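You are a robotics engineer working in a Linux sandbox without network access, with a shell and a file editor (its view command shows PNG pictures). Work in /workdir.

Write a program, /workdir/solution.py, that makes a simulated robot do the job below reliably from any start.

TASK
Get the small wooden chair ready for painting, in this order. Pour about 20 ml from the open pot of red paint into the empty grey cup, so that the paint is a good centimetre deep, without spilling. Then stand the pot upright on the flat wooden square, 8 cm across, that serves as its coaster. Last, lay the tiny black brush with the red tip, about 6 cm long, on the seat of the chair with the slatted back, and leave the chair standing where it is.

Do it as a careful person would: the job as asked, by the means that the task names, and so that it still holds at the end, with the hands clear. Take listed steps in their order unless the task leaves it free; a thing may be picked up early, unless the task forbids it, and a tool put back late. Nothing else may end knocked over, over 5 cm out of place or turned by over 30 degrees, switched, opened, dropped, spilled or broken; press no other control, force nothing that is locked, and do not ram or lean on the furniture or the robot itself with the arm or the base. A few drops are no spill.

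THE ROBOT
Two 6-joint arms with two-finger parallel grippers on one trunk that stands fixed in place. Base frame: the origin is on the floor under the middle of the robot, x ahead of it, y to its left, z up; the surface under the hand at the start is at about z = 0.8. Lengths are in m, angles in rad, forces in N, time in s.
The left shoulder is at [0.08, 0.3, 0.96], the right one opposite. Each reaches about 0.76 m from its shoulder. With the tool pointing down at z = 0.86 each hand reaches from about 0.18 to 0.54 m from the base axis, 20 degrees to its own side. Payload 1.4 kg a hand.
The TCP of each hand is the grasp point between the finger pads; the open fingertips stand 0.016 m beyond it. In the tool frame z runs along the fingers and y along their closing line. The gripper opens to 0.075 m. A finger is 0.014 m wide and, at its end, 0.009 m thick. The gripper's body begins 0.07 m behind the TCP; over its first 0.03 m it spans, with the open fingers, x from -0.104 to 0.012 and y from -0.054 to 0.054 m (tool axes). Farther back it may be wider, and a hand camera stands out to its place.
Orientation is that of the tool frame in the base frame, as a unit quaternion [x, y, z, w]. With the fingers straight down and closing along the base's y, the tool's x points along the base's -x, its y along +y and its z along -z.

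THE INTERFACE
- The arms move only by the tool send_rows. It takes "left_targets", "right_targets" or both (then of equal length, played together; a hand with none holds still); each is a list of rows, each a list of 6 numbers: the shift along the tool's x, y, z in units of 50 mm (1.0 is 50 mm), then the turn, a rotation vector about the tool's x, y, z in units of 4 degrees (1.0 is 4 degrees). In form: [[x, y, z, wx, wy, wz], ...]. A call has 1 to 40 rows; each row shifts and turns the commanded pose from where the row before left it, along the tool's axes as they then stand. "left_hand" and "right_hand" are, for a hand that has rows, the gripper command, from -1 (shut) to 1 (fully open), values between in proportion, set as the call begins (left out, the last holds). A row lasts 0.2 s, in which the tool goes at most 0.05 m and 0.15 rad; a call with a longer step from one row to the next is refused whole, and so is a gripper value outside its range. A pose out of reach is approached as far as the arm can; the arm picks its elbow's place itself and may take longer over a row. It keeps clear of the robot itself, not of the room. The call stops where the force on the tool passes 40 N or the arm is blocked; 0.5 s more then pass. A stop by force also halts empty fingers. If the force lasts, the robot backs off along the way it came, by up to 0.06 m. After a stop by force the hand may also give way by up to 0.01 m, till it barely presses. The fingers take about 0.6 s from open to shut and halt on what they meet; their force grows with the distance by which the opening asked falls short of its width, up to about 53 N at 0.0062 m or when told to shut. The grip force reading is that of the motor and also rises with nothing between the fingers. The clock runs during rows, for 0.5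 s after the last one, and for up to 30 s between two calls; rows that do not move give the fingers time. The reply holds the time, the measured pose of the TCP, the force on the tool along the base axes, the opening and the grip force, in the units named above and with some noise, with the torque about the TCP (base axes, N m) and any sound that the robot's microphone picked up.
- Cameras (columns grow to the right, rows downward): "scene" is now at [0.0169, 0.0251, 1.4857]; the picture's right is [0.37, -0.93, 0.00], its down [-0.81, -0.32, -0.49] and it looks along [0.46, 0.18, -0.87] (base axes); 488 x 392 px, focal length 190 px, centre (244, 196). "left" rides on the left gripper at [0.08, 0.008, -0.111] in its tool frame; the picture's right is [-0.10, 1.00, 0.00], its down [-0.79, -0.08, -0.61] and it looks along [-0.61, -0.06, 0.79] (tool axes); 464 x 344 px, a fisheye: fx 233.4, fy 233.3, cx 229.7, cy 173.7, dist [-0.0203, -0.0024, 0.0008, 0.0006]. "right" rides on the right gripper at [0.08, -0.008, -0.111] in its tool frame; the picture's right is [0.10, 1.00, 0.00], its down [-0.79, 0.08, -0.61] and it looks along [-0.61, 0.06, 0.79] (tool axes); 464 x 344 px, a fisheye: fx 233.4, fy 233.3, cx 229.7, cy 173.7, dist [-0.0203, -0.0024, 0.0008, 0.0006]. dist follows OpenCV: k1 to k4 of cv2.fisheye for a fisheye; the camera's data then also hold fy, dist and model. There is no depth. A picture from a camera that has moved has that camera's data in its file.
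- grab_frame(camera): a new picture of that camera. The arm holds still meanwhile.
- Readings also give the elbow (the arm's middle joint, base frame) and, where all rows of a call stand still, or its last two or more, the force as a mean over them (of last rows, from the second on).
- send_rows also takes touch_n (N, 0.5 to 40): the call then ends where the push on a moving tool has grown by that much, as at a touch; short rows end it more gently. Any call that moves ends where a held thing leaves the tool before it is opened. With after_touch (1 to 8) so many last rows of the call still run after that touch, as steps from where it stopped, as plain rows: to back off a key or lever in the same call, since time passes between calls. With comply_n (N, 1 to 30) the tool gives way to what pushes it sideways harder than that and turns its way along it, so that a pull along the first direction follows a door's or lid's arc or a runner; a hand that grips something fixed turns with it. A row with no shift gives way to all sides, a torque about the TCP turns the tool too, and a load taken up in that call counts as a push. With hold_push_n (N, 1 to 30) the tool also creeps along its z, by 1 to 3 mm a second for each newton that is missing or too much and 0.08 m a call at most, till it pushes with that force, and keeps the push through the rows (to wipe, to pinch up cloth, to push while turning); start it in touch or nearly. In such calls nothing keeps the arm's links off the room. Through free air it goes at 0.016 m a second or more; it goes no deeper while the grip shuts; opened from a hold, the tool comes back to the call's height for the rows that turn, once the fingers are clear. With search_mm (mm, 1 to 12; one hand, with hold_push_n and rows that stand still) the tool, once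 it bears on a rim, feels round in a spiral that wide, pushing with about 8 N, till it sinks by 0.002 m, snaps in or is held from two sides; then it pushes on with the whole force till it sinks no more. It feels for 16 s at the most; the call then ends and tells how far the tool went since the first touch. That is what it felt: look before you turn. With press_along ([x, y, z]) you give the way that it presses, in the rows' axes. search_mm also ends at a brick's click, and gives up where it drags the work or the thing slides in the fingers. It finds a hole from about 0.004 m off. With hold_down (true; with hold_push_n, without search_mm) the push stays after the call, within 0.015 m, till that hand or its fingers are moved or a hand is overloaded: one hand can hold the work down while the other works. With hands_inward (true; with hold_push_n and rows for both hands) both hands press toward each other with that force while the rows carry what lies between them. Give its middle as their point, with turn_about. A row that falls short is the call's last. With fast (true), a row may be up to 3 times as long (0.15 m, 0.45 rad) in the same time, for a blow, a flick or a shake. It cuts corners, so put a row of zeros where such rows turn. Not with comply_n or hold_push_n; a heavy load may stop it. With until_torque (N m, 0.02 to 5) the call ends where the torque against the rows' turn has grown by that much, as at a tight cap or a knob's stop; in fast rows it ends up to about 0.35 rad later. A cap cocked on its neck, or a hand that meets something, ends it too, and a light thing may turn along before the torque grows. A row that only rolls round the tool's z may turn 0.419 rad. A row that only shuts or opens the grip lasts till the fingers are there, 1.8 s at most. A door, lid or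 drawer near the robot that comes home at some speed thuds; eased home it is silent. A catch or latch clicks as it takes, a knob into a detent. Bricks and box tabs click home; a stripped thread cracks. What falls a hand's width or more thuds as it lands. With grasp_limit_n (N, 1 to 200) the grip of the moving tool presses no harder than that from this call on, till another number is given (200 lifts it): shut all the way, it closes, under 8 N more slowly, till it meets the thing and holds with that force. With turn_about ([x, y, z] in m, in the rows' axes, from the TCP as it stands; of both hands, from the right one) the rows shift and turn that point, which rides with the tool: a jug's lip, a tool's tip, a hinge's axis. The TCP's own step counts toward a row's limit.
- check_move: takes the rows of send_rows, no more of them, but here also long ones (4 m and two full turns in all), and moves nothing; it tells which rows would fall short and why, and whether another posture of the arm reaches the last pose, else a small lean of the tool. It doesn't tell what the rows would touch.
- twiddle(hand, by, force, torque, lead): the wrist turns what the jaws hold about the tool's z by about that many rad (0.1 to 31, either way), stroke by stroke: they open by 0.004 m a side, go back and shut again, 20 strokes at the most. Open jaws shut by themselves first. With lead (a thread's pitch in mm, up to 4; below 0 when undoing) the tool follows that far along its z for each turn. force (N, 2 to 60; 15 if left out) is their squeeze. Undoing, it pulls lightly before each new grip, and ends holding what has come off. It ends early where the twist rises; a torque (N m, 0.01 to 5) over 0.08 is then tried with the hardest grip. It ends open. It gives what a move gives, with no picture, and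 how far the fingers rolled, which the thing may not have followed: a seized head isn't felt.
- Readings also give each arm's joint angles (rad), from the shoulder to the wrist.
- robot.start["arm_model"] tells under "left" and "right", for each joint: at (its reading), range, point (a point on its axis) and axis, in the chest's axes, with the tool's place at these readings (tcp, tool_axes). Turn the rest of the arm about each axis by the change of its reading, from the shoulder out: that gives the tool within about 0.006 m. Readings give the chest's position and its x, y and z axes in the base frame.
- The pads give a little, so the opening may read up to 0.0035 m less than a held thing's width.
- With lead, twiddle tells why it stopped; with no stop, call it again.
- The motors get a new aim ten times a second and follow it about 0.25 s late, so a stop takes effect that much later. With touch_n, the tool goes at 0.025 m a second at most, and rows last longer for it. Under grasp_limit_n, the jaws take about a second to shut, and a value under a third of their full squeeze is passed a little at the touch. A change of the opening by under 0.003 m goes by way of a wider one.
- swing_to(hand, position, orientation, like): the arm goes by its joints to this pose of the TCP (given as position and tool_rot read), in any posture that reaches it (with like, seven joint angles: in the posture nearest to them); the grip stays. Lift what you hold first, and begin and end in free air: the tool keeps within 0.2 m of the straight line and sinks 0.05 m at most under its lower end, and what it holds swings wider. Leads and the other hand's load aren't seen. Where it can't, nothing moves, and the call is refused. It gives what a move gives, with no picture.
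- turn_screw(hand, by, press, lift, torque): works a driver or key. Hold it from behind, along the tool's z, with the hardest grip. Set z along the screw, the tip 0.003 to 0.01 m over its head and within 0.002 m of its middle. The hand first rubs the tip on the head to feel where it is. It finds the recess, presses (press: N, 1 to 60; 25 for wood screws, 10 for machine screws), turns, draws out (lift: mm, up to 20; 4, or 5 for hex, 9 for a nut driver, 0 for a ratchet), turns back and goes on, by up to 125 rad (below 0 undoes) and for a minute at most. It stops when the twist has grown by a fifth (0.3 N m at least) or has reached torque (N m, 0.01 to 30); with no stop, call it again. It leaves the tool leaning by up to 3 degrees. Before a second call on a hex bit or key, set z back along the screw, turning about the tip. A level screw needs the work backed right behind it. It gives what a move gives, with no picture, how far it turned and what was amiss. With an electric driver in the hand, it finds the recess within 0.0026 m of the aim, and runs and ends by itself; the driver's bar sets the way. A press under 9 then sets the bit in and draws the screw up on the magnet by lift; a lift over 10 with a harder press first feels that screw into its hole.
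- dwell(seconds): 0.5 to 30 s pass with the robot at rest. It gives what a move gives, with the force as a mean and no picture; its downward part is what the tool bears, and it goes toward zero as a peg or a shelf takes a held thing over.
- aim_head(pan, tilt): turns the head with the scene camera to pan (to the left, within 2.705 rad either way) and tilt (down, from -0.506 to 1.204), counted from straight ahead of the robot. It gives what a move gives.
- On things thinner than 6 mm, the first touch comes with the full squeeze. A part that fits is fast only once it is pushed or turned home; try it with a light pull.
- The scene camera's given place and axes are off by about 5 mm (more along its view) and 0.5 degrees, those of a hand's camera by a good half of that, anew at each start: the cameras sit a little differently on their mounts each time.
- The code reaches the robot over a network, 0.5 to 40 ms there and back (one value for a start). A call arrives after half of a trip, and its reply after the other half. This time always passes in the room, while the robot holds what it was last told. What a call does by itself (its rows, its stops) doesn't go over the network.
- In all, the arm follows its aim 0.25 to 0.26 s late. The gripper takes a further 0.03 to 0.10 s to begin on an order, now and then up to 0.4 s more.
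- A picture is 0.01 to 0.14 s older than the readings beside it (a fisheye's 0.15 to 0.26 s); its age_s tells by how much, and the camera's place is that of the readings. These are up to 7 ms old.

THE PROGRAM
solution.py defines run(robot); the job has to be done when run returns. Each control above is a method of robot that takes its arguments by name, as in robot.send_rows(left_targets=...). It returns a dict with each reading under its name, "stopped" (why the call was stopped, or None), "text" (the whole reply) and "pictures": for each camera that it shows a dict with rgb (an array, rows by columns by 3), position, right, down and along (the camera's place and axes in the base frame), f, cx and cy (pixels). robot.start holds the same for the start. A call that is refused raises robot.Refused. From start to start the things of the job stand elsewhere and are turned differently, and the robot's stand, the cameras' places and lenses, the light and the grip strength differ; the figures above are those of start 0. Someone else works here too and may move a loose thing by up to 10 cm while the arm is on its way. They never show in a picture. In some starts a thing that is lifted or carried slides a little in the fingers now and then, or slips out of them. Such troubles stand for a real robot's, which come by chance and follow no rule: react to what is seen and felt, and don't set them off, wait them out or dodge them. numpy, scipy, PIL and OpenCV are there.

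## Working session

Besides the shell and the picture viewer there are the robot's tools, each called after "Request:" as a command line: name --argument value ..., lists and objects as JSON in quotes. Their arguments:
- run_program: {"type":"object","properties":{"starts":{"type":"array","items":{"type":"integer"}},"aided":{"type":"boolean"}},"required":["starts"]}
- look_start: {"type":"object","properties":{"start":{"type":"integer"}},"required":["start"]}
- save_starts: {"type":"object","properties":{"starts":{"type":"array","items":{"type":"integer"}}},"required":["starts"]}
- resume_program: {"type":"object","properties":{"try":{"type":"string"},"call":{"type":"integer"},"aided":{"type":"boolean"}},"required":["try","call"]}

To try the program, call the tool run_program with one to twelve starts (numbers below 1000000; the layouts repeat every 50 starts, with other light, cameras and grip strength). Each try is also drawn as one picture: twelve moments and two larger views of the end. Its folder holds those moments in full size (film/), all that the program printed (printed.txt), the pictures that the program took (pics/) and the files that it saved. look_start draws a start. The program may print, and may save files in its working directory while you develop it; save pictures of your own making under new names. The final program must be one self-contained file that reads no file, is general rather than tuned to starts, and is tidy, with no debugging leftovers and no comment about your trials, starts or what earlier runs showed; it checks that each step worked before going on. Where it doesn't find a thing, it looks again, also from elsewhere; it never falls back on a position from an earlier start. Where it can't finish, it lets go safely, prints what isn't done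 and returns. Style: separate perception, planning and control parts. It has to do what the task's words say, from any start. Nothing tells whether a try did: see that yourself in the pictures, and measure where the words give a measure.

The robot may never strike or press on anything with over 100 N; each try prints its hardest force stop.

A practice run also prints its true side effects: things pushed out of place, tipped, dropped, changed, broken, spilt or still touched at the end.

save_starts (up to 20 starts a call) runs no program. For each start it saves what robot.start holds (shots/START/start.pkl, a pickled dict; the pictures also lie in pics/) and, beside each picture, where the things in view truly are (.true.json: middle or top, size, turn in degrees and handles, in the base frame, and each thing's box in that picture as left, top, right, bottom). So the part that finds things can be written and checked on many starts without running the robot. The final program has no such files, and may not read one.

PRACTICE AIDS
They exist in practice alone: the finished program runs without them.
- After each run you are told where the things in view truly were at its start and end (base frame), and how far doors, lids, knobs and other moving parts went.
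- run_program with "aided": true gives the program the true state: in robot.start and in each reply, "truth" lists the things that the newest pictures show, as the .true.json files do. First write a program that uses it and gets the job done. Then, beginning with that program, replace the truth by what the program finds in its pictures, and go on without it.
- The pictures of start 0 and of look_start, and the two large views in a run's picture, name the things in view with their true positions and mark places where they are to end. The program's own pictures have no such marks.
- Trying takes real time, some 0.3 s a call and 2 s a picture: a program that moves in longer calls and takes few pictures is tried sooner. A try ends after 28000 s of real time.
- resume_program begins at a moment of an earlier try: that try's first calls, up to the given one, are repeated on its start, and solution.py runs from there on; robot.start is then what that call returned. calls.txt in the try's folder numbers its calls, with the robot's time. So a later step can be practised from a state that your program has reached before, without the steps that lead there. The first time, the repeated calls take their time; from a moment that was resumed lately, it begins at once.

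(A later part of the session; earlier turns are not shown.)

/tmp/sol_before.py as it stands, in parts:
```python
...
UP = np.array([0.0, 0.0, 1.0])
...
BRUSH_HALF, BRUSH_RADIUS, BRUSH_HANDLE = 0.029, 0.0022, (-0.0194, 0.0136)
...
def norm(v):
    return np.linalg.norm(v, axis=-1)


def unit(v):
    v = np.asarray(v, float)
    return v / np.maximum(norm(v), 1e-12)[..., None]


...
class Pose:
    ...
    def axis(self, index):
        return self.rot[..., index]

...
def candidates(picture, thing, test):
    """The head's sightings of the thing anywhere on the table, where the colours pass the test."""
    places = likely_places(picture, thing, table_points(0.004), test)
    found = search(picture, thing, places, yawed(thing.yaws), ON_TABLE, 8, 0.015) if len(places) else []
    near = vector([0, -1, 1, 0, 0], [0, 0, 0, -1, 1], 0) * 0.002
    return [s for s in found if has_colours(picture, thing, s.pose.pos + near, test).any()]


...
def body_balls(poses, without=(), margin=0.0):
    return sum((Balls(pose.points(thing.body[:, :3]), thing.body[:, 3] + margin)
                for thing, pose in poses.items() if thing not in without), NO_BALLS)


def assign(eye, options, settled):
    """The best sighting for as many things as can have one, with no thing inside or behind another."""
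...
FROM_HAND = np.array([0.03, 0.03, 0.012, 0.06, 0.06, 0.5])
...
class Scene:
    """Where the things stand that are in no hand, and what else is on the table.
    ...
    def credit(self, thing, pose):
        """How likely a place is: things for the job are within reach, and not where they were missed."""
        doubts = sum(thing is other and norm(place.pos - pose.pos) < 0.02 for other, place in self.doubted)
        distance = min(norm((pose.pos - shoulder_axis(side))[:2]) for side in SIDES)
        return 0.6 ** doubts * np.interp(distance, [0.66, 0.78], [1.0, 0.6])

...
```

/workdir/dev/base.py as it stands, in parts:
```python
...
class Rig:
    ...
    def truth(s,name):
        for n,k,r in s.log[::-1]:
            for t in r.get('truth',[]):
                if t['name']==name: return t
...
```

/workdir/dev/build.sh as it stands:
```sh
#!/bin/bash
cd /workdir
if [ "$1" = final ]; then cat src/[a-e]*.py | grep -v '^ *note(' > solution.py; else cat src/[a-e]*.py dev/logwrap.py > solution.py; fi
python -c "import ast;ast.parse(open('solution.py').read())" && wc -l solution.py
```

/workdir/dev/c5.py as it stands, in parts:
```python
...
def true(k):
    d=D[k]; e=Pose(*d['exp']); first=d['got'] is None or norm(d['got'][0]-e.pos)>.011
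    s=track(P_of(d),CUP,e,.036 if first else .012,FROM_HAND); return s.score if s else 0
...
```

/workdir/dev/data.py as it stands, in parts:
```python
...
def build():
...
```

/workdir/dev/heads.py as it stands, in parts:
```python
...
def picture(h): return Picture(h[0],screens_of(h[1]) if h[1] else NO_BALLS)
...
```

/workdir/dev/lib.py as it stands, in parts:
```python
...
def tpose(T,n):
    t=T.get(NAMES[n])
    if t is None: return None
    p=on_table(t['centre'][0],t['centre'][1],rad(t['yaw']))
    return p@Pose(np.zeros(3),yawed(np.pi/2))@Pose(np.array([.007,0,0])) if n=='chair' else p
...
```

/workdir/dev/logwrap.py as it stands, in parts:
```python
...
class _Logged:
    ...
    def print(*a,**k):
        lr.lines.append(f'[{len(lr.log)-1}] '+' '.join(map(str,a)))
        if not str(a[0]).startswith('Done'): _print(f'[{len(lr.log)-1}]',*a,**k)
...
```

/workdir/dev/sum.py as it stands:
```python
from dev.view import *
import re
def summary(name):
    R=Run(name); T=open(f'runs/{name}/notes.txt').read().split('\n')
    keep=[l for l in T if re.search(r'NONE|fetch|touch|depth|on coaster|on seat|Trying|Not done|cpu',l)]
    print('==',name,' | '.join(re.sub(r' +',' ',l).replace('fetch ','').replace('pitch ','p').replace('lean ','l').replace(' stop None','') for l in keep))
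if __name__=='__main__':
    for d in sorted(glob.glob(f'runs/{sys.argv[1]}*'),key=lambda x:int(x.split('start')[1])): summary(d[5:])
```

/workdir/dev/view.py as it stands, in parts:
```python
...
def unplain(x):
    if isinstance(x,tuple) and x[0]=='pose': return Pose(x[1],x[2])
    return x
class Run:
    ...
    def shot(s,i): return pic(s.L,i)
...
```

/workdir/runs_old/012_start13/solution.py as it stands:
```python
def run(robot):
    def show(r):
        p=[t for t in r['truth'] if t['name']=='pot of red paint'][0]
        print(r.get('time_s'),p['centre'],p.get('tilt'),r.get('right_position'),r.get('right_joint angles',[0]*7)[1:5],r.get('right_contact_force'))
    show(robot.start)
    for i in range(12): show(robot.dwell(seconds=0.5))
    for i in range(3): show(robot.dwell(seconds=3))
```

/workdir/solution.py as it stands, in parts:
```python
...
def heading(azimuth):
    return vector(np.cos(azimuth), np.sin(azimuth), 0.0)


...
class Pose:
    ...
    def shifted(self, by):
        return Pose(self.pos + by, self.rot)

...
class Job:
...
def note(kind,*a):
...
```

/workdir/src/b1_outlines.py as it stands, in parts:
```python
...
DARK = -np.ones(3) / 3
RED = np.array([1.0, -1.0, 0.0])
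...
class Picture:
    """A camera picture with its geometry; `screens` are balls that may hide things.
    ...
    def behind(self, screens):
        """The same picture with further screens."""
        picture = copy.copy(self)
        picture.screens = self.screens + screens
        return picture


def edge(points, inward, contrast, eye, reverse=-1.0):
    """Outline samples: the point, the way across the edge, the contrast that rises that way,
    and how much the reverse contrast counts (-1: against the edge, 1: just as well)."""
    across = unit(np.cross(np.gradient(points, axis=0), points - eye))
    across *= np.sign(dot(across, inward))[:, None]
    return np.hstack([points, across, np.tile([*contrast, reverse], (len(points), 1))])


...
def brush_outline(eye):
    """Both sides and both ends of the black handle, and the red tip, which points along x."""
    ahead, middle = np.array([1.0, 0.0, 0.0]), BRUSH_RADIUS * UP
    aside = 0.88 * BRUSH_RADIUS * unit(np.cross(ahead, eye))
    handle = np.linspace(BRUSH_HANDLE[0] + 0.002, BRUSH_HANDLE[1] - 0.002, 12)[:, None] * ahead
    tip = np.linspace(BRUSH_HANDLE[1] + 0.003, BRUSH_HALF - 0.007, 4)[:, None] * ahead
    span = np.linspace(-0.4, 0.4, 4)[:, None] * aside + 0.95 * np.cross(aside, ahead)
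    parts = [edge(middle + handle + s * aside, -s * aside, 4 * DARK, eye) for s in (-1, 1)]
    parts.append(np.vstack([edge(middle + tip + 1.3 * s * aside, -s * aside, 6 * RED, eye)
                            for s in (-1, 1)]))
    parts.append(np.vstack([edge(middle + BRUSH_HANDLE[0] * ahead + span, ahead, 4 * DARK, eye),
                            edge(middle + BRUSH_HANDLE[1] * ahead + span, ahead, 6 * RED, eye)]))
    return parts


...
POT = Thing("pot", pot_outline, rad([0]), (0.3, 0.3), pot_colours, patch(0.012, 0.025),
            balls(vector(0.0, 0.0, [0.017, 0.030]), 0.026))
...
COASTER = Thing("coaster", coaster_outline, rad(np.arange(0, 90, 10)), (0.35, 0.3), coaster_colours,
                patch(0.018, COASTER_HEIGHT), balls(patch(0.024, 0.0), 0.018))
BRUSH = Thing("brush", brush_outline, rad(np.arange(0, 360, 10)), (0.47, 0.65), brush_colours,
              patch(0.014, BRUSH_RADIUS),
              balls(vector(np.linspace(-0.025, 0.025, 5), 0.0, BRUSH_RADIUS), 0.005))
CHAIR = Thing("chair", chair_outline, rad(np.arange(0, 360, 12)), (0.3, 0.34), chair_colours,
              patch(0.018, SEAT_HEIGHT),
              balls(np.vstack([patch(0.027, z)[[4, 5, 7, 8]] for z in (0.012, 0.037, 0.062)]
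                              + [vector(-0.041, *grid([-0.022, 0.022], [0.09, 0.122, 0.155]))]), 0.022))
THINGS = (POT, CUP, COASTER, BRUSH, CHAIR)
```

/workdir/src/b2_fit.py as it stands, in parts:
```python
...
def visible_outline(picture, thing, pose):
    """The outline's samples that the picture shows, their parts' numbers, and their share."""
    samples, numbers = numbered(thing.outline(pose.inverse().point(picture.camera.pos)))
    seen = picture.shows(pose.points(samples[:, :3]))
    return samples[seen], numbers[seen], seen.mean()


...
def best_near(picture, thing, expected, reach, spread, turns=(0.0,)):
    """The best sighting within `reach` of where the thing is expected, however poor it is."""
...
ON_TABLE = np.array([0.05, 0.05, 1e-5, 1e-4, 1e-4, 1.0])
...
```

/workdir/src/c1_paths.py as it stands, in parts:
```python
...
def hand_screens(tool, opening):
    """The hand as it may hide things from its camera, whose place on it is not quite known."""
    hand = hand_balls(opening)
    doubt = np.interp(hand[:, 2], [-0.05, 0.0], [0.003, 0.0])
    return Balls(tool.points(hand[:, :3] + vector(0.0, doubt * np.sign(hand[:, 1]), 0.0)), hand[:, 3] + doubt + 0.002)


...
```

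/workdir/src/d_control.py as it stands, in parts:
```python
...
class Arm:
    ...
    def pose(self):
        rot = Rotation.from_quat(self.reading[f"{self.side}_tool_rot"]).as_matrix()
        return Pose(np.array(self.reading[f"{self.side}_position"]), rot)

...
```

```bash
cd /workdir && export OMP_NUM_THREADS=1 OPENBLAS_NUM_THREADS=1; cat dev/heads.py dev/p1.py; grep -m3 scene runs/024_start51/notes.txt; time python -m dev.p1 brush | cut -c1-200
```

```text
from dev.view import *
import os
def screens_of(rd):
    b=NO_BALLS
    for s in SIDES:
        p=Pose(np.array(rd[f'{s}_position']),Rotation.from_quat(rd[f'{s}_tool_rot']).as_matrix()); b=b+arm_obstacle(s,inverse(s,p),.075)
    return b
def alltruth(L,upto):
    T={}
    for n,k,r in L[:upto+1]:
        for t in r.get('truth',[]): T[t['name']]=t
    for n,k,r in L[upto+1:]:
        for t in r.get('truth',[]): T.setdefault(t['name'],t)
    return T
def slim(rd): return {k:v for k,v in rd.items() if k.endswith(('position','tool_rot'))}
def build():
    H=pickle.load(open('dev/heads.pkl','rb')) if os.path.exists('dev/heads.pkl') else {}
    if not H:
        from dev.data import D
        for s in D: H[f'D{s}']=(D[s]['scene'],None,D[s]['truth'])
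        for s in range(20): st=load(s); H[f'S{s}']=(st['pictures']['scene'],slim(st),truth(s))
    for s in sorted(map(int,os.listdir('shots'))):
        if f'S{s}' not in H: st=load(s); H[f'S{s}']=(st['pictures']['scene'],slim(st),truth(s))
    for d in sorted(glob.glob('runs/*/notes.txt')):
        name=d.split('/')[1]
        if name in H: continue
        L=logpics(name)
        if 'truth' not in L[0][2]: continue
        
        if not frames(L,'scene',1): continue
        i,sh=frames(L,'scene',1)[0]; H[name]=(sh,None,alltruth(L,i))
    pickle.dump(H,open('dev/heads.pkl','wb')); return H
def picture(h): return Picture(h[0],screens_of(h[1]) if h[1] else NO_BALLS)
if __name__=='__main__': print(len(build()))
from dev.heads import *
import dev.lib as lib
from multiprocessing import Pool
H=build(); WHICH=[MODELS[n] for n in sys.argv[1].split(',')] if len(sys.argv)>1 and sys.argv[1]!='all' else THINGS
def test(k):
    h=H[k]; P=picture(h); T=h[2]; out={}; sc=Scene()
    TP={t:tpose(T,t.name) for t in THINGS if tpose(T,t.name) is not None}
    for t in WHICH:
        tp=TP.get(t)
        if tp is None or visible_outline(P,t,tp)[2]<.9: continue
        C=candidates(P,t,t.colours); C=[replace(s,score=s.score*sc.credit(t,s.pose)) for s in C]
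        ok=lambda x:norm(x.pose.pos-tp.pos)<.028 and (t is not CHAIR or abs(wrap(x.pose.yaw-tp.yaw))<.4)
        good=[x for x in C if ok(x)]; bad=[x for x in C if not ok(x) and assign(P.camera.pos,{t:[x]},[(a,b) for a,b in TP.items() if a is not t])]
        bad.sort(key=lambda x:-x.merit)
        out[t.name]=(max([x.merit for x in good]+[0]),max([x.merit for x in bad]+[0]),bad and np.round([*bad[0].pose.pos[:2],np.degrees(wrap(bad[0].pose.yaw-tp.yaw))],2))
    return k,out
if __name__=='__main__':
    keys=[k for k in H if len(sys.argv)<3 or k[0] in sys.argv[2]]
    with Pool(2) as p: res=p.map(test,keys,1)
    for t in WHICH:
        v=[(k,)+o[t.name] for k,o in res if t.name in o]; g=np.array([x[1] for x in v]); b=np.array([x[2] for x in v])
        print(t.name,len(v),'true pct',np.percentile(g,[0,10,50]),'rival pct',np.percentile(b,[50,90,100]),'least',t.least_scores[0])
        for x in v:
            if x[1]<max(x[2]+.1,t.least_scores[0]+.03): print('   ',x[0],'%.2f %.2f'%x[1:3],x[3])
[7] scene pot[570.,-204.,-5.] cup[464.,99.,-7.] coaster[633.,-110.,46.] brush[544.,201.,22.] chair[572.,186.,122.]
[11] scene pot[570.,-204.,-5.] cup[464.,99.,-7.] coaster[633.,-110.,46.] brush[544.,201.,22.] chair[572.,186.,124.]
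[47] scene cup[464.,99.,-7.] coaster[633.,-110.,46.] brush[544.,201.,22.] chair[572.,186.,124.] pot[508.,-162.,12.]
brush 136 true pct [0.    0.416 0.635] rival pct [0.379 0.465 0.784] least 0.47
    D1 0.50 0.32 [  0.78   0.25 -16.04]
    D4 0.49 0.41 [  0.66   0.46 163.29]
    D5 0.50 0.31 [   0.54   -0.16 -150.92]
    D8 0.39 0.23 [ 0.7   0.12 75.23]
    S1 0.46 0.33 [  0.8    0.26 -15.79]
    S4 0.47 0.35 [  0.78   0.32 138.64]
    S12 0.31 0.32 [ 0.63 -0.05 66.26]
    S14 0.49 0.37 [  0.39   0.   171.3 ]
    S51 0.44 0.32 [  0.78   0.27 -12.39]
    S54 0.29 0.35 [ 0.34 -0.38 42.73]
    S57 0.49 0.28 [  0.71   0.29 -61.43]
    S62 0.42 0.38 [   0.38   -0.33 -107.56]
    S64 0.37 0.78 [  0.39  -0.34 174.68]
    S65 0.41 0.34 [   0.38   -0.34 -168.58]
    S67 0.48 0.47 [  0.37  -0.37 -52.78]
    S108 0.33 0.39 [  0.33  -0.31 -66.93]
    S110 0.49 0.48 [   0.34   -0.38 -150.25]
    S117 0.49 0.30 [   0.78    0.43 -125.74]
    S151 0.00 0.30 [ 0.39  0.24 67.41]
    S154 0.50 0.37 [  0.75   0.3  137.  ]
    S157 0.46 0.32 [  0.38  -0.25 -98.39]
    S159 0.42 0.38 [   0.33   -0.4  -132.42]
    S162 0.39 0.31 [   0.38   -0.34 -108.85]
    S164 0.38 0.39 [  0.38  -0.31 173.04]
    S165 0.39 0.36 [ 0.45  0.02 27.33]
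    009_start12 0.29 0.32 [ 0.63 -0.05 74.44]
    010_start12 0.00 0.32 [ 0.68 -0.05 99.6 ]
    021_start12 0.34 0.31 [ 0.63 -0.05 76.63]
    023_start51 0.39 0.38 [ 0.71  0.42 15.31]
    024_start51 0.43 0.41 [ 0.72  0.48 19.84]
real	2m27.904s
user	4m41.183s
sys	0m3.671s
```

```bash
cd /workdir && export OMP_NUM_THREADS=1 OPENBLAS_NUM_THREADS=1; sed -n '/^def candidates/,/^def paint_depth/p' src/b2_fit.py; cat > dev/x.py <<'E'
from dev.heads import *
from multiprocessing import Pool
H=build()
def make(radius,surface,tipw=1.2):
    def outline(eye):
        ahead, middle = np.array([1.0, 0.0, 0.0]), BRUSH_RADIUS * UP
        aside = radius * unit(np.cross(ahead, eye))
        facing = np.cross(aside, ahead)*surface
        handle = np.linspace(BRUSH_HANDLE[0] + 0.002, BRUSH_HANDLE[1] - 0.002, 12)[:, None] * ahead
        tip = np.linspace(BRUSH_HANDLE[1] + 0.003, BRUSH_HALF - 0.007, 4)[:, None] * ahead
        span = np.linspace(-0.4, 0.4, 4)[:, None] * aside + facing
        parts = [edge(middle + handle + s * aside, -s * aside, 4 * DARK, eye) for s in (-1, 1)]
        parts.append(np.vstack([edge(middle + tip + tipw * s * aside, -s * aside, 6 * RED, eye) for s in (-1, 1)]))
        parts.append(np.vstack([edge(middle + BRUSH_HANDLE[0] * ahead + span, ahead, 4 * DARK, eye),
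                                edge(middle + BRUSH_HANDLE[1] * ahead + span, ahead, 6 * RED, eye)]))
        return parts
    return outline
V=[replace(BRUSH,outline=make(*a)) for a in [(0.0022,0,1.2),(0.00194,.95,1.3)]]
def one(k):
    h=H[k]; P=picture(h); tp=tpose(h[2],'brush')
    if tp is None or visible_outline(P,BRUSH,tp)[2]<.9: return None
    return [best_near(P,t,tp,0.024,ON_TABLE).score for t in V]
with Pool(2) as p: r=np.array([x for x in p.map(one,list(H)) if x])
print(np.percentile(r,[0,5,10,25,50],axis=0).T,(r[:,1]-r[:,0]).mean())
E
python -m dev.x
```

```text
def candidates(picture, thing, test):
    """The head's sightings of the thing anywhere on the table, where the colours pass the test."""
    places = likely_places(picture, thing, table_points(0.004), test)
    found = search(picture, thing, places, yawed(thing.yaws), ON_TABLE, 8, 0.015) if len(places) else []
    near = vector([0, -1, 1, 0, 0], [0, 0, 0, -1, 1], 0) * 0.002
    return [s for s in found if has_colours(picture, thing, s.pose.pos + near, test).any()]


def close_candidates(picture, thing, spot, radius):
    """A hand's sightings of the thing round a spot. The outline changes much from place to
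    place, so the search goes tile by tile, and at three heights, since the table's is in doubt."""
    area = table_points(0.003 if thing is BRUSH else 0.004)
    area = area[(norm(area[:, :2] - spot) < radius) & (norm(area - picture.camera.pos) < 0.9 * CLOSE_RANGE)]
    test, found = close_cup_colours if thing is CUP else thing.colours, []
    for height in [0.0] if thing is BRUSH else [0.0, -0.016, 0.016]:
        places = likely_places(picture, thing, area + height * UP, test)
        tiles = np.round((places[:, :2] - spot) / 0.1) @ [1, 10]
        for tile in np.unique(tiles):
            found += search(picture, thing, places[tiles == tile], yawed(thing.yaws), FROM_HAND,
                            4 if thing is CHAIR else 2, 0.008)
    found = sorted(found, key=lambda sighting: -sighting.merit)[:10]
    found = [fit(picture, thing, s.pose, FROM_HAND, on_table(*s.pose.pos[:2], s.pose.yaw)) for s in found]
    return [s for s in found if s.visible > 0.7 and s.pose.tilt < rad(9) and abs(s.pose.pos[2] - TABLE_Z) < 0.033
            and has_colours(picture, thing, s.pose.pos, test)]


def body_balls(poses, without=(), margin=0.0):
    return sum((Balls(pose.points(thing.body[:, :3]), thing.body[:, 3] + margin)
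                for thing, pose in poses.items() if thing not in without), NO_BALLS)


def assign(eye, options, settled):
    """The best sighting for as many things as can have one, with no thing inside or behind another."""
    def apart(one, other):
        if {one[0], other[0]} == {POT, COASTER}:
            return True
        middle, body = one[1].point(one[0].middle), body_balls(dict([other]))
        return body.distance(middle) > 0 and (other[0] is BRUSH or not body.hide(middle, eye))

    def worth(choice):
        chosen = [(thing, s) for thing, s in zip(options, choice) if s]
        placed = [(thing, s.pose) for thing, s in chosen]
        pairs = itertools.chain(itertools.permutations(placed, 2), itertools.product(placed, settled))
        return sum(s.merit for _, s in chosen) if all(apart(*pair) for pair in pairs) else -1.0

    best = max(itertools.product(*[found[:4] + [None] for found in options.values()]), key=worth)
    return {thing: s for thing, s in zip(options, best) if s}


class Ground:
    """The table as the head camera shows it: where it is bare, and what else may stand on it.
    Whatever is neither bare table nor a known thing counts as up to 0.1 m high."""

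    STEP = 0.01

    def __init__(self, picture, known):
        light = (-picture.colours @ DARK).astype(np.float32)
        tint = np.maximum(np.abs(picture.colours @ RED) / 0.05, np.abs(picture.colours @ WARM) / 0.08)
        bare = tint < np.interp(picture.glare, [0.0, 0.25], [1.0, 1.6])
        bare &= (light > 0.45) & (ndimage.morphological_gradient(light, size=3) < 0.16)
        bare = ndimage.binary_opening(bare, iterations=2).astype(np.float32)

        cells = table_points(self.STEP)
        cells = cells.reshape(len(np.unique(cells[:, 0])), -1, 3)
        voxels = cells[:, :, None] + np.arange(11)[:, None] * self.STEP * UP
        on_bare = picture.sample(picture.project(voxels), bare) > 0.5
        shown = picture.shows(voxels)
        free = on_bare[..., 0] & shown[..., 0]
        patches = ndimage.label(free)[0]
        free = patches == np.argmax(np.bincount(patches[free]))

        eye = picture.camera.pos
        solid = np.logical_and.accumulate(~on_bare & shown & ~known.hide(2 * voxels - eye, eye), axis=2)
        beyond_front_edge = np.logical_or.accumulate(free, axis=0)
        standing = ndimage.binary_opening(solid[..., 1] & beyond_front_edge, np.ones((2, 2)))
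        solid = np.pad(solid & standing[..., None], [(0, 0), (0, 0), (0, 20)])
        self.cells = cells
        self.bare_radius = self.STEP * ndimage.distance_transform_edt(np.pad(free, 1))[1:-1, 1:-1]
        self.field = self.STEP * ndimage.distance_transform_edt(~solid)

    def distance(self, points):
        index = np.moveaxis((points - self.cells[0, 0]) / self.STEP, -1, 0)
        return ndimage.map_coordinates(self.field, index, order=1, mode="nearest")

    def bare_places(self, radius):
        return self.cells[::3, ::3][self.bare_radius[::3, ::3] >= radius]


def inner_radius(depth):
    """The radius of the cup's inside at a depth of paint."""
    return CUP_FLOOR[0] + (CUP_MOUTH - CUP_FLOOR[0]) * depth / (CUP_HEIGHT - CUP_FLOOR[1])


def millilitres(depth):
    low, high = inner_radius(0.0), inner_radius(depth)
    return 1e6 * np.pi * depth * (low ** 2 + low * high + high ** 2) / 3


def paint_depth(picture, cup):
[[0.336 0.409 0.478 0.568 0.665]
 [0.288 0.369 0.426 0.54  0.633]] -0.0345352386467569
```

```bash
cd /workdir && export OMP_NUM_THREADS=1 OPENBLAS_NUM_THREADS=1; cat > dev/x2.py <<'E'
from dev.heads import *
from multiprocessing import Pool
H=build()
def make(radius,surface,tipw=1.2):
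    def outline(eye):
        ahead, middle = np.array([1.0, 0.0, 0.0]), BRUSH_RADIUS * UP
        aside = radius * unit(np.cross(ahead, eye))
        facing = unit(np.cross(aside, ahead))*surface*0.00194
        handle = np.linspace(BRUSH_HANDLE[0] + 0.002, BRUSH_HANDLE[1] - 0.002, 12)[:, None] * ahead
        tip = np.linspace(BRUSH_HANDLE[1] + 0.003, BRUSH_HALF - 0.007, 4)[:, None] * ahead
        span = np.linspace(-0.4, 0.4, 4)[:, None] * aside + facing
        parts = [edge(middle + handle + s * aside, -s * aside, 4 * DARK, eye) for s in (-1, 1)]
        parts.append(np.vstack([edge(middle + tip + tipw * s * aside, -s * aside, 6 * RED, eye) for s in (-1, 1)]))
        parts.append(np.vstack([edge(middle + BRUSH_HANDLE[0] * ahead + span, ahead, 4 * DARK, eye),
                                edge(middle + BRUSH_HANDLE[1] * ahead + span, ahead, 6 * RED, eye)]))
        return parts
    return outline
A=[(0.0022,0,1.2),(0.0022,.95,1.3),(0.003,0,1.2),(0.003,.95,1.3),(0.004,0,1.2)]
V=[replace(BRUSH,outline=make(*a)) for a in A]
def one(k):
    h=H[k]; P=picture(h); T=h[2]; tp=tpose(T,'brush'); sc=Scene()
    if tp is None or visible_outline(P,BRUSH,tp)[2]<.9: return None
    TP={t:tpose(T,t.name) for t in THINGS if tpose(T,t.name) is not None}; out=[]
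    for t in V:
        C=[replace(s,score=s.score*sc.credit(t,s.pose)) for s in candidates(P,t,t.colours)]
        ok=lambda x:norm(x.pose.pos-tp.pos)<.028
        good=[x for x in C if ok(x)]; bad=[x for x in C if not ok(x) and assign(P.camera.pos,{BRUSH:[x]},[(a,b) for a,b in TP.items() if a is not BRUSH])]
        out.append((max([x.merit for x in good]+[0]),max([x.merit for x in bad]+[0])))
    return out
keys=[k for k in H if k[0]!='S']
with Pool(2) as p: r=np.array([x for x in p.map(one,keys,1) if x])
for a,v in zip(A,r.transpose(1,0,2)): print(a,len(v),'true',np.percentile(v[:,0],[5,10,25,50]),'rival',np.percentile(v[:,1],[50,90,100]),'margin',np.percentile(v[:,0]-v[:,1],[5,10,25,50]))
E
time python -m dev.x2
```

```text
(0.0022, 0, 1.2) 61 true [0.441 0.538 0.621 0.696] rival [0.419 0.471 0.503] margin [0.105 0.15  0.197 0.28 ]
(0.0022, 0.95, 1.3) 61 true [0.461 0.542 0.633 0.702] rival [0.43  0.483 0.519] margin [0.089 0.134 0.212 0.287]
(0.003, 0, 1.2) 61 true [0.542 0.646 0.703 0.78 ] rival [0.481 0.555 0.598] margin [0.108 0.155 0.228 0.285]
(0.003, 0.95, 1.3) 61 true [0.544 0.639 0.711 0.788] rival [0.488 0.56  0.602] margin [0.125 0.142 0.226 0.286]
(0.004, 0, 1.2) 61 true [0.584 0.691 0.749 0.813] rival [0.535 0.588 0.672] margin [0.118 0.149 0.223 0.267]
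real	5m32.825s
user	10m34.753s
sys	0m6.690s
```

```bash
cd /workdir && cat > dev/y.py <<'E'
from dev.ed import *
sub('b1_outlines.py','''    aside = 0.88 * BRUSH_RADIUS * unit(np.cross(ahead, eye))
''','''    aside = np.interp(norm(eye), [0.3, 0.7], [0.88, 1.05]) * BRUSH_RADIUS * unit(np.cross(ahead, eye))
''')
E
python -m dev.y; cat > dev/fakemove.py <<'E'


# ---- development only: the belief of where a thing stands is shifted once on the way to it ----
_rng=None; _done=set(); _count={}
def _shift(job,thing):
    global _rng
    _done.add(thing); sc=job.scene; p=sc.poses[thing]
    for _ in range(300):
        d=heading(_rng.uniform(0,2*np.pi))*_rng.uniform(0.025,0.10); q=p.pos+d
        room=lambda t:0.055 if t in(CHAIR,COASTER) else 0.035
        if 0.33<q[0]<max(0.58,p.pos[0]) and all(norm((q-o.pos)[:2])>room(t)+room(thing) for t,o in sc.poses.items() if t is not thing): break
    else: return
    sc.poses[thing]=p.shifted(d)
    if thing in sc.marks: sc.marks[thing].pose=sc.marks[thing].pose.shifted(d)
    note('FAKE',thing.name,_count.get(thing,0),d*1000)
_home_in,_correct=Job.home_in,Job.correct
_stage={}
def _h(self,grip,landmark,*a,**k):
    global _rng
    if _rng is None:
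        _rng=np.random.default_rng(int(self.robot.start['pictures']['scene']['rgb'].sum()))
        for t in THINGS: _stage[t]=_rng.integers(0,2)
    if landmark not in _done and _stage[landmark]==0: _shift(self,landmark)
    return _home_in(self,grip,landmark,*a,**k)
def _c(self,arm,landmark,*a,**k):
    r=_correct(self,arm,landmark,*a,**k); _count[landmark]=_count.get(landmark,0)+1
    if landmark not in _done and _stage[landmark]==_count[landmark]: _shift(self,landmark)
    return r
Job.home_in,Job.correct=_h,_c
E
dev/build.sh && cat dev/fakemove.py >> solution.py; sed -i "s/NONE|fetch/FAKE|NONE|fetch/" dev/sum.py
```

```text
2066 solution.py
```

Request:
run_program --starts '[56,58,61,66]' --aided true

```text
start 56: the program ran to its end; ended at 519 s after 208 calls; force stops 0; side effects: none; picture: runs/025_start56/film.png
truly, at the start (base frame, m): pot of red paint middle [0.435, 0.036, 0.823], turned -107.0 degrees; paint mixing cup middle [0.565, 0.128, 0.823], turned -64.0 degrees; seat blank middle [0.604, -0.043, 0.804], turned 67.0 degrees; stubby brush middle [0.358, 0.095, 0.802], turned -134.0 degrees; small wooden chair middle [0.438, 0.276, 0.885], turned 160.0 degrees; rinsing glass middle [0.665, 0.355, 0.846], turned 180.0 degrees; lid of the green paint middle [0.67, 0.245, 0.845], turned 180.0 degrees; pot of green paint middle [0.67, 0.245, 0.823], turned 180.0 degrees; lid of the red paint middle [0.7, 0.15, 0.806], turned -180.0 degrees; model table middle [0.71, 0.475, 0.85], turned 172.0 degrees; lid of the blue paint middle [0.75, 0.245, 0.845], turned 180.0 degrees
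truly, at the end (base frame, m): pot of red paint middle [0.612, -0.04, 0.832], turned 8.0 degrees; paint mixing cup middle [0.565, 0.128, 0.823], turned -64.0 degrees; seat blank middle [0.605, -0.043, 0.804], turned 67.0 degrees; stubby brush middle [0.43, 0.258, 0.873], turned 132.0 degrees; small wooden chair middle [0.438, 0.275, 0.885], turned 160.0 degrees
truly, parts that move: teach arm fore link turns from 0 (shut) to 100 (open) degrees: 0 at the start, 0 to 0 on the way, 0 at the end; teach arm hand turns from 0 (shut) to 110 (open) degrees: 0 at the start, 0 to 0 on the way, 0 at the end; teach arm upper link turns from 0 (shut) to 60 (open) degrees: -0 at the start, -0 to -0 on the way, -0 at the end; teach arm swivel turns from 0 (shut) to -45 (open) degrees: -0 at the start, -0 to -0 on the way, -0 at the end
[15] Trying again: the pot is not where it was expected.
[166] Trying again: the brush is not where it was expected.
[188] Trying again: the chair is not where it was expected.

start 58: the program ran to its end; ended at 496 s after 191 calls; force stops 0; side effects: none; picture: runs/025_start58/film.png
truly, at the start (base frame, m): pot of red paint middle [0.418, -0.129, 0.823], turned 80.0 degrees; paint mixing cup middle [0.46, 0.05, 0.823], turned -53.0 degrees; seat blank middle [0.67, -0.078, 0.804], turned -92.0 degrees; stubby brush middle [0.4, 0.229, 0.802], turned -18.0 degrees; small wooden chair middle [0.475, 0.388, 0.885], turned 44.0 degrees; rinsing glass middle [0.665, 0.355, 0.846], turned 180.0 degrees; lid of the green paint middle [0.67, 0.245, 0.845], turned 180.0 degrees; pot of green paint middle [0.67, 0.245, 0.823], turned 180.0 degrees; lid of the red paint middle [0.7, 0.15, 0.806], turned -180.0 degrees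; model table middle [0.71, 0.475, 0.85], turned 172.0 degrees; lid of the blue paint middle [0.75, 0.245, 0.845], turned 180.0 degrees; pot of blue paint middle [0.75, 0.245, 0.823], turned 180.0 degrees
truly, at the end (base frame, m): pot of red paint middle [0.677, -0.078, 0.832], turned 74.0 degrees; paint mixing cup middle [0.46, 0.05, 0.823], turned -53.0 degrees; seat blank middle [0.671, -0.078, 0.804], turned -92.0 degrees; stubby brush middle [0.467, 0.404, 0.873], turned 27.0 degrees; small wooden chair middle [0.475, 0.388, 0.885], turned 44.0 degrees
truly, parts that move: teach arm fore link turns from 0 (shut) to 100 (open) degrees: 0 at the start, 0 to 0 on the way, 0 at the end; teach arm hand turns from 0 (shut) to 110 (open) degrees: 0 at the start, 0 to 0 on the way, 0 at the end; teach arm upper link turns from 0 (shut) to 60 (open) degrees: -0 at the start, -0 to -0 on the way, -0 at the end; teach arm swivel turns from 0 (shut) to -45 (open) degrees: -0 at the start, -0 to -0 on the way, -0 at the end
[13] Trying again: the pot is not where it was expected.
[33] Trying again: the cup is not where it was expected.
[109] Trying again: the coaster is not where it was expected.
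[140] Trying again: the brush is not where it was expected.
[167] Trying again: the chair is not where it was expected.
[171] Trying again: the chair is not where it was expected.

start 61: the program ran to its end; ended at 439 s after 154 calls; force stops 0; side effects: none; picture: runs/025_start61/film.png
truly, at the start (base frame, m): pot of red paint middle [0.51, -0.076, 0.823], turned 52.0 degrees; paint mixing cup middle [0.44, 0.015, 0.823], turned -53.0 degrees; seat blank middle [0.49, -0.223, 0.804], turned 129.0 degrees; small wooden chair middle [0.448, 0.338, 0.885], turned 119.0 degrees; rinsing glass middle [0.665, 0.305, 0.846], turned 180.0 degrees; lid of the green paint middle [0.67, 0.195, 0.845], turned 180.0 degrees; pot of green paint middle [0.67, 0.195, 0.823], turned 180.0 degrees; model table middle [0.71, 0.425, 0.85], turned 172.0 degrees; lid of the red paint middle [0.7, 0.1, 0.806], turned -180.0 degrees
truly, at the end (base frame, m): pot of red paint middle [0.493, -0.223, 0.832], turned 62.0 degrees; paint mixing cup middle [0.44, 0.015, 0.823], turned -53.0 degrees; seat blank middle [0.49, -0.223, 0.804], turned 129.0 degrees; stubby brush middle [0.43, 0.329, 0.873], turned 87.0 degrees; small wooden chair middle [0.448, 0.338, 0.885], turned 119.0 degrees
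truly, parts that move: teach arm fore link turns from 0 (shut) to 100 (open) degrees: 0 at the start, 0 to 0 on the way, 0 at the end; teach arm hand turns from 0 (shut) to 110 (open) degrees: 0 at the start, 0 to 0 on the way, 0 at the end; teach arm upper link turns from 0 (shut) to 60 (open) degrees: -0 at the start, -0 to -0 on the way, -0 at the end; teach arm swivel turns from 0 (shut) to -45 (open) degrees: -0 at the start, -0 to -0 on the way, -0 at the end
[13] Trying again: the pot is not where it was expected.
[35] Trying again: the cup is not where it was expected.
[77] Trying again: the coaster is not where it was expected.
[110] Trying again: the brush is not where it was expected.
[135] Trying again: the chair is not where it was expected.

start 66: the program ran to its end; ended at 588 s after 222 calls; force stops 0; side effects: none; picture: runs/025_start66/film.png
truly, at the start (base frame, m): pot of red paint middle [0.432, -0.087, 0.823], turned 6.0 degrees; paint mixing cup middle [0.556, -0.021, 0.823], turned -55.0 degrees; seat blank middle [0.538, -0.187, 0.804], turned 61.0 degrees; stubby brush middle [0.424, -0.003, 0.802], turned -62.0 degrees; small wooden chair middle [0.409, 0.211, 0.885], turned 179.0 degrees; rinsing glass middle [0.665, 0.305, 0.846], turned 180.0 degrees; lid of the green paint middle [0.67, 0.195, 0.845], turned 180.0 degrees; pot of green paint middle [0.67, 0.195, 0.823], turned 180.0 degrees; model table middle [0.71, 0.425, 0.85], turned 172.0 degrees; lid of the blue paint middle [0.75, 0.195, 0.845], turned 180.0 degrees; pot of blue paint middle [0.75, 0.195, 0.823], turned 180.0 degrees; lid of the red paint middle [0.7, 0.1, 0.806], turned -180.0 degrees; red art brush middle [0.825, 0.265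, 0.805], turned 3.0 degrees; blue art brush middle [0.83, 0.305, 0.805], turned -3.0 degrees; beeswax block middle [0.675, 0.64, 0.811], turned -85.0 degrees; model stool middle [0.88, 0.39, 0.837], turned -168.0 degrees
truly, at the end (base frame, m): pot of red paint middle [0.541, -0.188, 0.832], turned -154.0 degrees; paint mixing cup middle [0.556, -0.021, 0.823], turned -55.0 degrees; seat blank middle [0.539, -0.187, 0.804], turned 61.0 degrees; stubby brush middle [0.404, 0.19, 0.873], turned 15.0 degrees; small wooden chair middle [0.408, 0.209, 0.885], turned 178.0 degrees
truly, parts that move: teach arm fore link turns from 0 (shut) to 100 (open) degrees: 0 at the start, 0 to 0 on the way, 0 at the end; teach arm upper link turns from 0 (shut) to 60 (open) degrees: -0 at the start, -0 to -0 on the way, -0 at the end; teach arm hand turns from 0 (shut) to 110 (open) degrees: 0 at the start, 0 to 0 on the way, 0 at the end
[13] Trying again: the pot is not where it was expected.
[33] Trying again: the cup is not where it was expected.
[168] Trying again: the brush is not where it was expected.
[197] Trying again: the chair is not where it was expected.
[201] Trying again: the chair is not where it was expected.
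```

```bash
cd /workdir; python -m dev.sum 025 | sed 's/Trying again: //g; s/ is not where it was expected//g' | cut -c1-1100; python -m dev.r1 025;  python -m dev.r3 025
```

```text
== 025_start56 [10] pot left p5 l0 | [13] FAKE pot 1. [14.3,-89.2,0.] | [15] sight pot NONE w75.0 | [15] the pot. | [20] pot left p5 l0 | [33] FAKE cup 0. [-15.,-35.,0.] | [52] depth 53.2 13.2 12.3 | [67] depth 60.2 20.6 20.8 | [71] pot left p5 l0 stop [0.47,0.12,0.8] | [85] touch [0.4,-0.6,3.7] | [93] pot right p44 l0 | [105] FAKE coaster 0. [-37.9,9.4,0.] | [117] touch [4.1,3.3,1.7] | [124] on coaster [14.6,9.8,11.9] | [125] on coaster 57.9 | [126] pot right p44 l0 | [152] touch [2.3,1.8,0.5] | [159] on coaster [6.,1.3,10.6] | [160] on coaster 10.2 | [161] brush left p0 l0 | [164] FAKE brush 1. [-11.,23.2,0.] | [166] sight brush NONE w23.6 | [166] the brush. | [170] brush left p0 l0 | [186] FAKE chair 0. [36.1,12.9,0.] | [188] the chair. | [190] brush left p0 l0 | [201] touch [0.1,0.7,1.6] | [208] on seat [14.,-2.9,72.9] | cpu 121
== 025_start58 [10] pot right p5 l0 | [11] FAKE pot 0. [-80.5,-22.3,0.] | [13] sight pot NONE w75.2 | [13] the pot. | [17] pot right p5 l0 | [31] FAKE cup 1. [35.2,-25.1,0.] | [33] sight cup NONE w45.5 | [33] the cup. | [35] pot right p4 l-0 | [54] depth 52.4 13.1 13.4 | [69] depth 59.6 20.1 20.4 | [73] pot right p5 l-0 stop [0.41,-0.03,0.8] | [85] touch [-0.5,0.1,5.1] | [93] pot right p44 l0 | [107] FAKE coaster 1. [-23.5,-71.3,0.] | [109] sight coaster NONE w45.1 | [109] the coaster. | [112] pot right p44 l0 | [126] touch [3.2,0.8,-1.3] | [133] on coaster [2.4,-4.4,13.5] | [134] on coaster 6.9 | [135] brush left p10 l0 | [138] FAKE brush 1. [11.4,-72.,0.] | [140] sight brush NONE w24.0 | [140] the brush. | [144] brush left p10 l0 | [165] FAKE chair 1. [-16.4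,-38.1,0.] | [167] sight chair NONE w3.4 | [167] the chair. | [169] brush left p10 l0 | [171] sight chair NONE w3.4 | [171] the chair. | [173] brush left p10 l0 | [184] touch [0.6,-0.3,3.5] | [191] on seat [12.4,-6.2,73.9] | cpu 164
== 025_start61 [10] pot right p5 l0 | [11] FAKE pot 0. [28.9,-28.5,0.] | [13] the pot. | [19] pot right p5 l0 | [32] FAKE cup 0. [14.2,-35.6,0.] | [35] the cup. | [37] pot right p5 l-0 | [56] depth 52.4 12.9 12.8 | [71] depth 59.8 20.3 20.8 | [75] pot right p5 l-0 | [75] FAKE coaster 0. [-22.3,52.5,0.] | [77] the coaster. | [83] pot right p4 l-0 | [96] touch [1.7,0.9,1.2] | [103] on coaster [0.4,4.6,10.9] | [104] on coaster 4.6 | [105] brush left p10 l0 | [108] FAKE brush 1. [55.,25.3,0.] | [110] sight brush NONE w24.5 | [110] the brush. | [114] brush left p10 l0 | [133] FAKE chair 1. [-56.2,78.8,0.] | [135] sight chair NONE w3.4 | [135] the chair. | [137] brush left p10 l0 | [147] touch [0.7,0.9,4.9] | [154] on seat [11.2,1.2,70.5] | cpu 108
== 025_start66 [10] pot right p5 l0 | [11] FAKE pot 0. [50.7,39.5,0.] | [13] sight pot NONE w75.0 | [13] the pot. | [17] pot right p5 l0 | [31] FAKE cup 1. [-58.1,-46.9,0.] | [33] sight cup NONE w46.8 | [33] the cup. | [35] pot right p6 l-0 | [54] depth 52.1 12.7 12.7 | [69] depth 59.7 20. 20.1 | [73] pot right p5 l-0 | [73] FAKE coaster 0. [-31.9,6.5,0.] | [87] touch [-0.1,0.7,-3.8] | [94] on coaster [-0.1,0.2,6.4] | [95] on coaster 33.4 | [96] pot right p30 l0 | [120] touch [4.6,1.2,2.7] | [127] on coaster [5.2,4.,10.5] | [128] on coaster 41.6 | [129] pot right p30 l0 | [154] touch [2.9,-0.8,-1.6] | [161] on coaster [3.8,2.,6.9] | [162] on coaster 5.4 | [163] brush left p10 l0 | [166] FAKE brush 1. [-54.7,-73.4,0.] | [168] sight brush NONE w23.4 | [168] the brush. | [174] brush left p10 l0 | [195] FAKE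 chair 1. [26.,78.8,0.] | [197] sight chair NONE w3.5 | [197] the chair. | [199] brush left p10 l0 | [201] sight chair NONE w3.5 | [201] the chair. | [203] brush left p10 l0 | [215] touch [-0.1,0.2,0.4] | [222] on seat [15.2,-5.3,73.2] | cpu 167
025_start56 87 l p6 tilt 1 foot 0.8 table   [ 0.  0. -1.] [0. 0.] F [-4.2, 0.9, 1.0]
025_start56 119 r p49 tilt 3 foot 0.808 coaster [ 9.  4. -2.] [0. 0.] F [-3.9, -1.5, 1.9]
025_start56 154 r p48 tilt 3 foot 0.808 coaster [ 1.  0. -2.] [0. 0.] F [-6.0, -2.3, 2.1]
025_start58 87 r p5 tilt 4 foot 0.8 table   [-1. -1. -2.] [0. 0.] F [1.0, 1.2, 2.5]
025_start58 128 r p55 tilt 4 foot 0.808 coaster [ 1.  0. -2.] [0. 0.] F [3.5, 1.6, 1.3]
025_start61 98 r p5 tilt 1 foot 0.809 coaster [ 0.  0. -1.] [0. 0.] F [3.0, 0.0, 2.5]
025_start66 89 r p5 tilt 1 foot 0.809 coaster [ 0.  0. -1.] [0. 0.] F [-6.4, -1.7, 1.2]
025_start66 122 r p31 tilt 3 foot 0.809 coaster [ 1.  1. -1.] [0. 0.] F [1.3, 0.3, 1.7]
025_start66 156 r p29 tilt 0 foot 0.809 coaster [0. 0. 0.] [0. 0.] F [2.1, 0.8, 2.8]
025_start58 ['plywood offcut 170->170 [-25.  55.   0.] near 0.41', 'plywood offcut 170->171 [ 25. -55.   0.] near 0.41', 'plywood offcut 171->171 [-25.  55.   0.] near 1.00', 'plywood offcut 171->172 [ 25. -55.   0.] near 0.44', 'plywood offcut 172->172 [-25.  55.   0.] near 0.44', 'plywood offcut 172->173 [ 25. -55.   0.] near 0.44', 'plywood offcut 173->173 [-25.  55.   0.] near 1.00']
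025_start66 ['small wooden chair 195->196 [ 0. 20.  4.] near 0.05', 'small wooden chair 197->198 [  0. -13.  -2.] near 0.09', 'small wooden chair 199->200 [-1. -8. -2.] near 0.16']
```

```bash
cd /workdir && export OMP_NUM_THREADS=1 OPENBLAS_NUM_THREADS=1; python -m dev.r2 025_start56:113-120:r | cut -c1-175; cat > dev/k5.py <<'E'
from dev.view import *
from multiprocessing import Pool
def one(name):
    R=Run(name); out=[]
    for e in [j for j,k,a in R.N if k=='on coaster' and np.ndim(a[0])]:
        j,a=[(j,a) for j,k,a in R.N if k=='sight' and a[0]=='pot' and j<=e][-1]
        jc,ac=[(i,a) for i,k,a in R.N if k=='sight' and a[0]=='coaster' and i<j and a[2]][-1]
        pot=unplain(a[2][1]); exp=unplain(ac[2][1]); arm=unplain(a[3][2])
        P=Picture(R.shot(j),hand_screens(arm,a[3][3])).behind(body_balls({POT:pot}))
        s=best_near(P,COASTER,exp,0.016,FROM_HAND)
        tp,tc=R.truth(j,'pot'),R.truth(j,'coaster'); true=(np.array(tp['centre'])-tc['centre'])[:2]*1000
        old=(pot.pos-exp.pos)*1000; new=(pot.pos-s.pose.pos)*1000
        ray=unit(s.pose.pos-P.camera.pos); fix=new+ray*(9-new@s.pose.axis(2))/(ray@s.pose.axis(2))
        out.append(f"{name} {j} p{np.degrees(np.pi-arm.tilt):.0f} true {true.round()} old err {(old[:2]-true).round()} new err {(new[:2]-true).round()} dz {new[2]:.0f} levelled err {(fix[:2]-true).round()} score {s.score:.2f} vis {s.visible:.2f}")
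    return out
with Pool(2) as p:
    for o in p.map(one,[d[5:] for d in sorted(glob.glob('runs/02[1-9]*'))],1): print('\n'.join(o))
E
python -m dev.k5
```

```text
== 025_start56
113 [602.7 -41.  854.4] p 46.6 q [ 0.424  0.856  1.044  0.193  0.094 -0.062] [0.3, 0.3, 1.3] pot [0.606, -0.044, 0.833] 2 0.809 err [-1.   0.5 -1.8]
114 [606.5 -41.4 854.2] p 47.2 q [ 0.423  0.862  1.04   0.179  0.085 -0.061] [-9.4, -3.6, 0.4] pot [0.609, -0.044, 0.833] 2 0.809 err [2.8 0.1 0.5]
115 [606.6 -40.3 854.4] p 47.3 q [ 0.424  0.863  1.039  0.177  0.086 -0.061] [-1.7, -0.6, 0.9] pot [0.61, -0.043, 0.833] 3 0.808 err [2.9 1.2 3.2]
116 [608.4 -40.9 854.2] p 47.9 q [ 0.422  0.863  1.045  0.161  0.087 -0.06 ] [-0.3, -0.6, 2.5] pot [0.611, -0.043, 0.834] 3 0.808 err [4.7 0.6 5.5]
117 [607.8 -38.2 854.1] p 48.3 q [ 0.426  0.862  1.052  0.148  0.087 -0.06 ] [2.8, 0.7, 3.2] pot [0.612, -0.042, 0.834] 3 0.808 err [4.1 3.3 7.9]
118 [609.3 -38.  854.5] p 48.7 q [ 0.426  0.862  1.055  0.137  0.085 -0.06 ] [-3.9, -1.5, 1.9] pot [0.613, -0.042, 0.834] 3 0.808 err [1.5 0.2 2.4]
119 [609.7 -38.2 855.2] p 48.7 q [ 0.425  0.863  1.051  0.14   0.086 -0.06 ] [-0.1, -0.7, 0.6] pot [0.622, -0.038, 0.832] 0 0.809 err []
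120 [581.7 -55.1 885.9] p 49.4 q [ 0.418  0.686  1.243  0.114  0.09  -0.062] [9.0, 5.5, -1.4] pot [0.622, -0.038, 0.832] 0 0.809 err [1.  0.5 1. ]
021_start11 82 p6 true [ 6. -2.] old err [-0.  3.] new err [-1. -0.] dz 10 levelled err [-0. -1.] score 0.84 vis 0.78
021_start12 113 p5 true [-2.  3.] old err [ 4. -5.] new err [-1.  0.] dz 9 levelled err [-1.  0.] score 0.80 vis 0.77
021_start16 77 p4 true [4. 8.] old err [ 2. -7.] new err [ 1. -0.] dz 8 levelled err [ 1. -1.] score 0.85 vis 0.68
021_start17 147 p36 true [11. -1.] old err [-7.  0.] new err [ 4. -4.] dz 7 levelled err [ 1. -3.] score 0.78 vis 0.79
021_start4 131 p59 true [2. 0.] old err [-5.  1.] new err [-0.  1.] dz 10 levelled err [ 1. -0.] score 0.84 vis 0.79
021_start8 111 p57 true [ 9. -5.] old err [-3.  4.] new err [-2. -0.] dz 10 levelled err [ 1. -0.] score 0.85 vis 0.79
022_start13 76 p17 true [ 7. -2.] old err [-7. -1.] new err [0. 0.] dz 8 levelled err [0. 0.] score 0.83 vis 0.78
022_start15 113 p67 true [3. 3.] old err [ 2. -1.] new err [-3. -0.] dz 11 levelled err [ 2. -3.] score 0.66 vis 0.79
022_start18 141 p44 true [4. 0.] old err [-1. -2.] new err [-0.  1.] dz 10 levelled err [1. 2.] score 0.77 vis 0.76
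022_start19 93 p12 true [-1.  0.] old err [-2. -2.] new err [-1.  0.] dz 15 levelled err [-1. -1.] score 0.55 vis 0.84
022_start9 114 p45 true [3. 1.] old err [-1. -3.] new err [-1.  0.] dz 10 levelled err [1. 1.] score 0.75 vis 0.76
023_start50 149 p39 true [3. 2.] old err [ 1. -4.] new err [-2. -1.] dz 10 levelled err [-1.  0.] score 0.77 vis 0.76
023_start51 144 p46 true [6. 2.] old err [-1. -0.] new err [ 1. -0.] dz 9 levelled err [ 1. -1.] score 0.80 vis 0.76
023_start52 112 p48 true [3. 0.] old err [-2.  2.] new err [1. 1.] dz 9 levelled err [1. 1.] score 0.68 vis 0.75
023_start54 110 p56 true [-4.  2.] old err [8. 1.] new err [8. 1.] dz 7 levelled err [ 4. -1.] score 0.74 vis 0.75
023_start55 111 p45 true [7. 7.] old err [0. 4.] new err [1. 1.] dz 8 levelled err [0. 1.] score 0.74 vis 0.77
023_start60 76 p16 true [ 1. -1.] old err [-0.  1.] new err [-1. -0.] dz 10 levelled err [-0.  0.] score 0.86 vis 0.71
023_start64 182 p46 true [  5. -20.] old err [ 3. 10.] new err [ 4. -3.] dz 10 levelled err [ 3. -3.] score 0.68 vis 0.77
023_start64 218 p54 true [3. 3.] old err [ 0. -2.] new err [ 0. -1.] dz 10 levelled err [ 1. -1.] score 0.73 vis 0.77
023_start67 78 p27 true [ 5. -1.] old err [-0. -2.] new err [-0.  1.] dz 9 levelled err [-1.  1.] score 0.88 vis 0.75
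024_start101 148 p46 true [5. 0.] old err [3. 3.] new err [5. 1.] dz 7 levelled err [ 2. -1.] score 0.78 vis 0.75
024_start104 119 p58 true [1. 7.] old err [11.  2.] new err [ 1. -0.] dz 8 levelled err [-2. -1.] score 0.73 vis 0.80
024_start114 144 p46 true [8. 1.] old err [-1. -4.] new err [-0.  0.] dz 10 levelled err [1. 1.] score 0.75 vis 0.79
024_start51 150 p47 true [7. 4.] old err [-1. -2.] new err [-1. -0.] dz 9 levelled err [-0. -0.] score 0.82 vis 0.75
024_start63 78 p16 true [ 1. -1.] old err [-5.  1.] new err [ 1. -0.] dz 9 levelled err [ 1. -0.] score 0.86 vis 0.76
025_start56 121 p49 true [17.  5.] old err [-0. -2.] new err [-1. -1.] dz 10 levelled err [ 0. -0.] score 0.71 vis 0.80
025_start56 156 p48 true [7. 3.] old err [-1. -4.] new err [-2. -2.] dz 11 levelled err [-0. -0.] score 0.70 vis 0.77
025_start58 130 p56 true [6. 0.] old err [-2.  2.] new err [-2. -1.] dz 10 levelled err [ 0. -0.] score 0.69 vis 0.78
025_start61 100 p6 true [3. 0.] old err [1. 2.] new err [-0. -0.] dz 10 levelled err [-0. -1.] score 0.85 vis 0.78
025_start66 91 p6 true [-1.  0.] old err [1. 0.] new err [ 2. -2.] dz 5 levelled err [ 1. -0.] score 0.82 vis 0.71
025_start66 124 p31 true [8. 3.] old err [-1. -3.] new err [-1. -1.] dz 9 levelled err [-0. -1.] score 0.76 vis 0.77
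025_start66 158 p29 true [ 2. -1.] old err [2. 1.] new err [ 2. -1.] dz 5 levelled err [-1.  1.] score 0.77 vis 0.78
```

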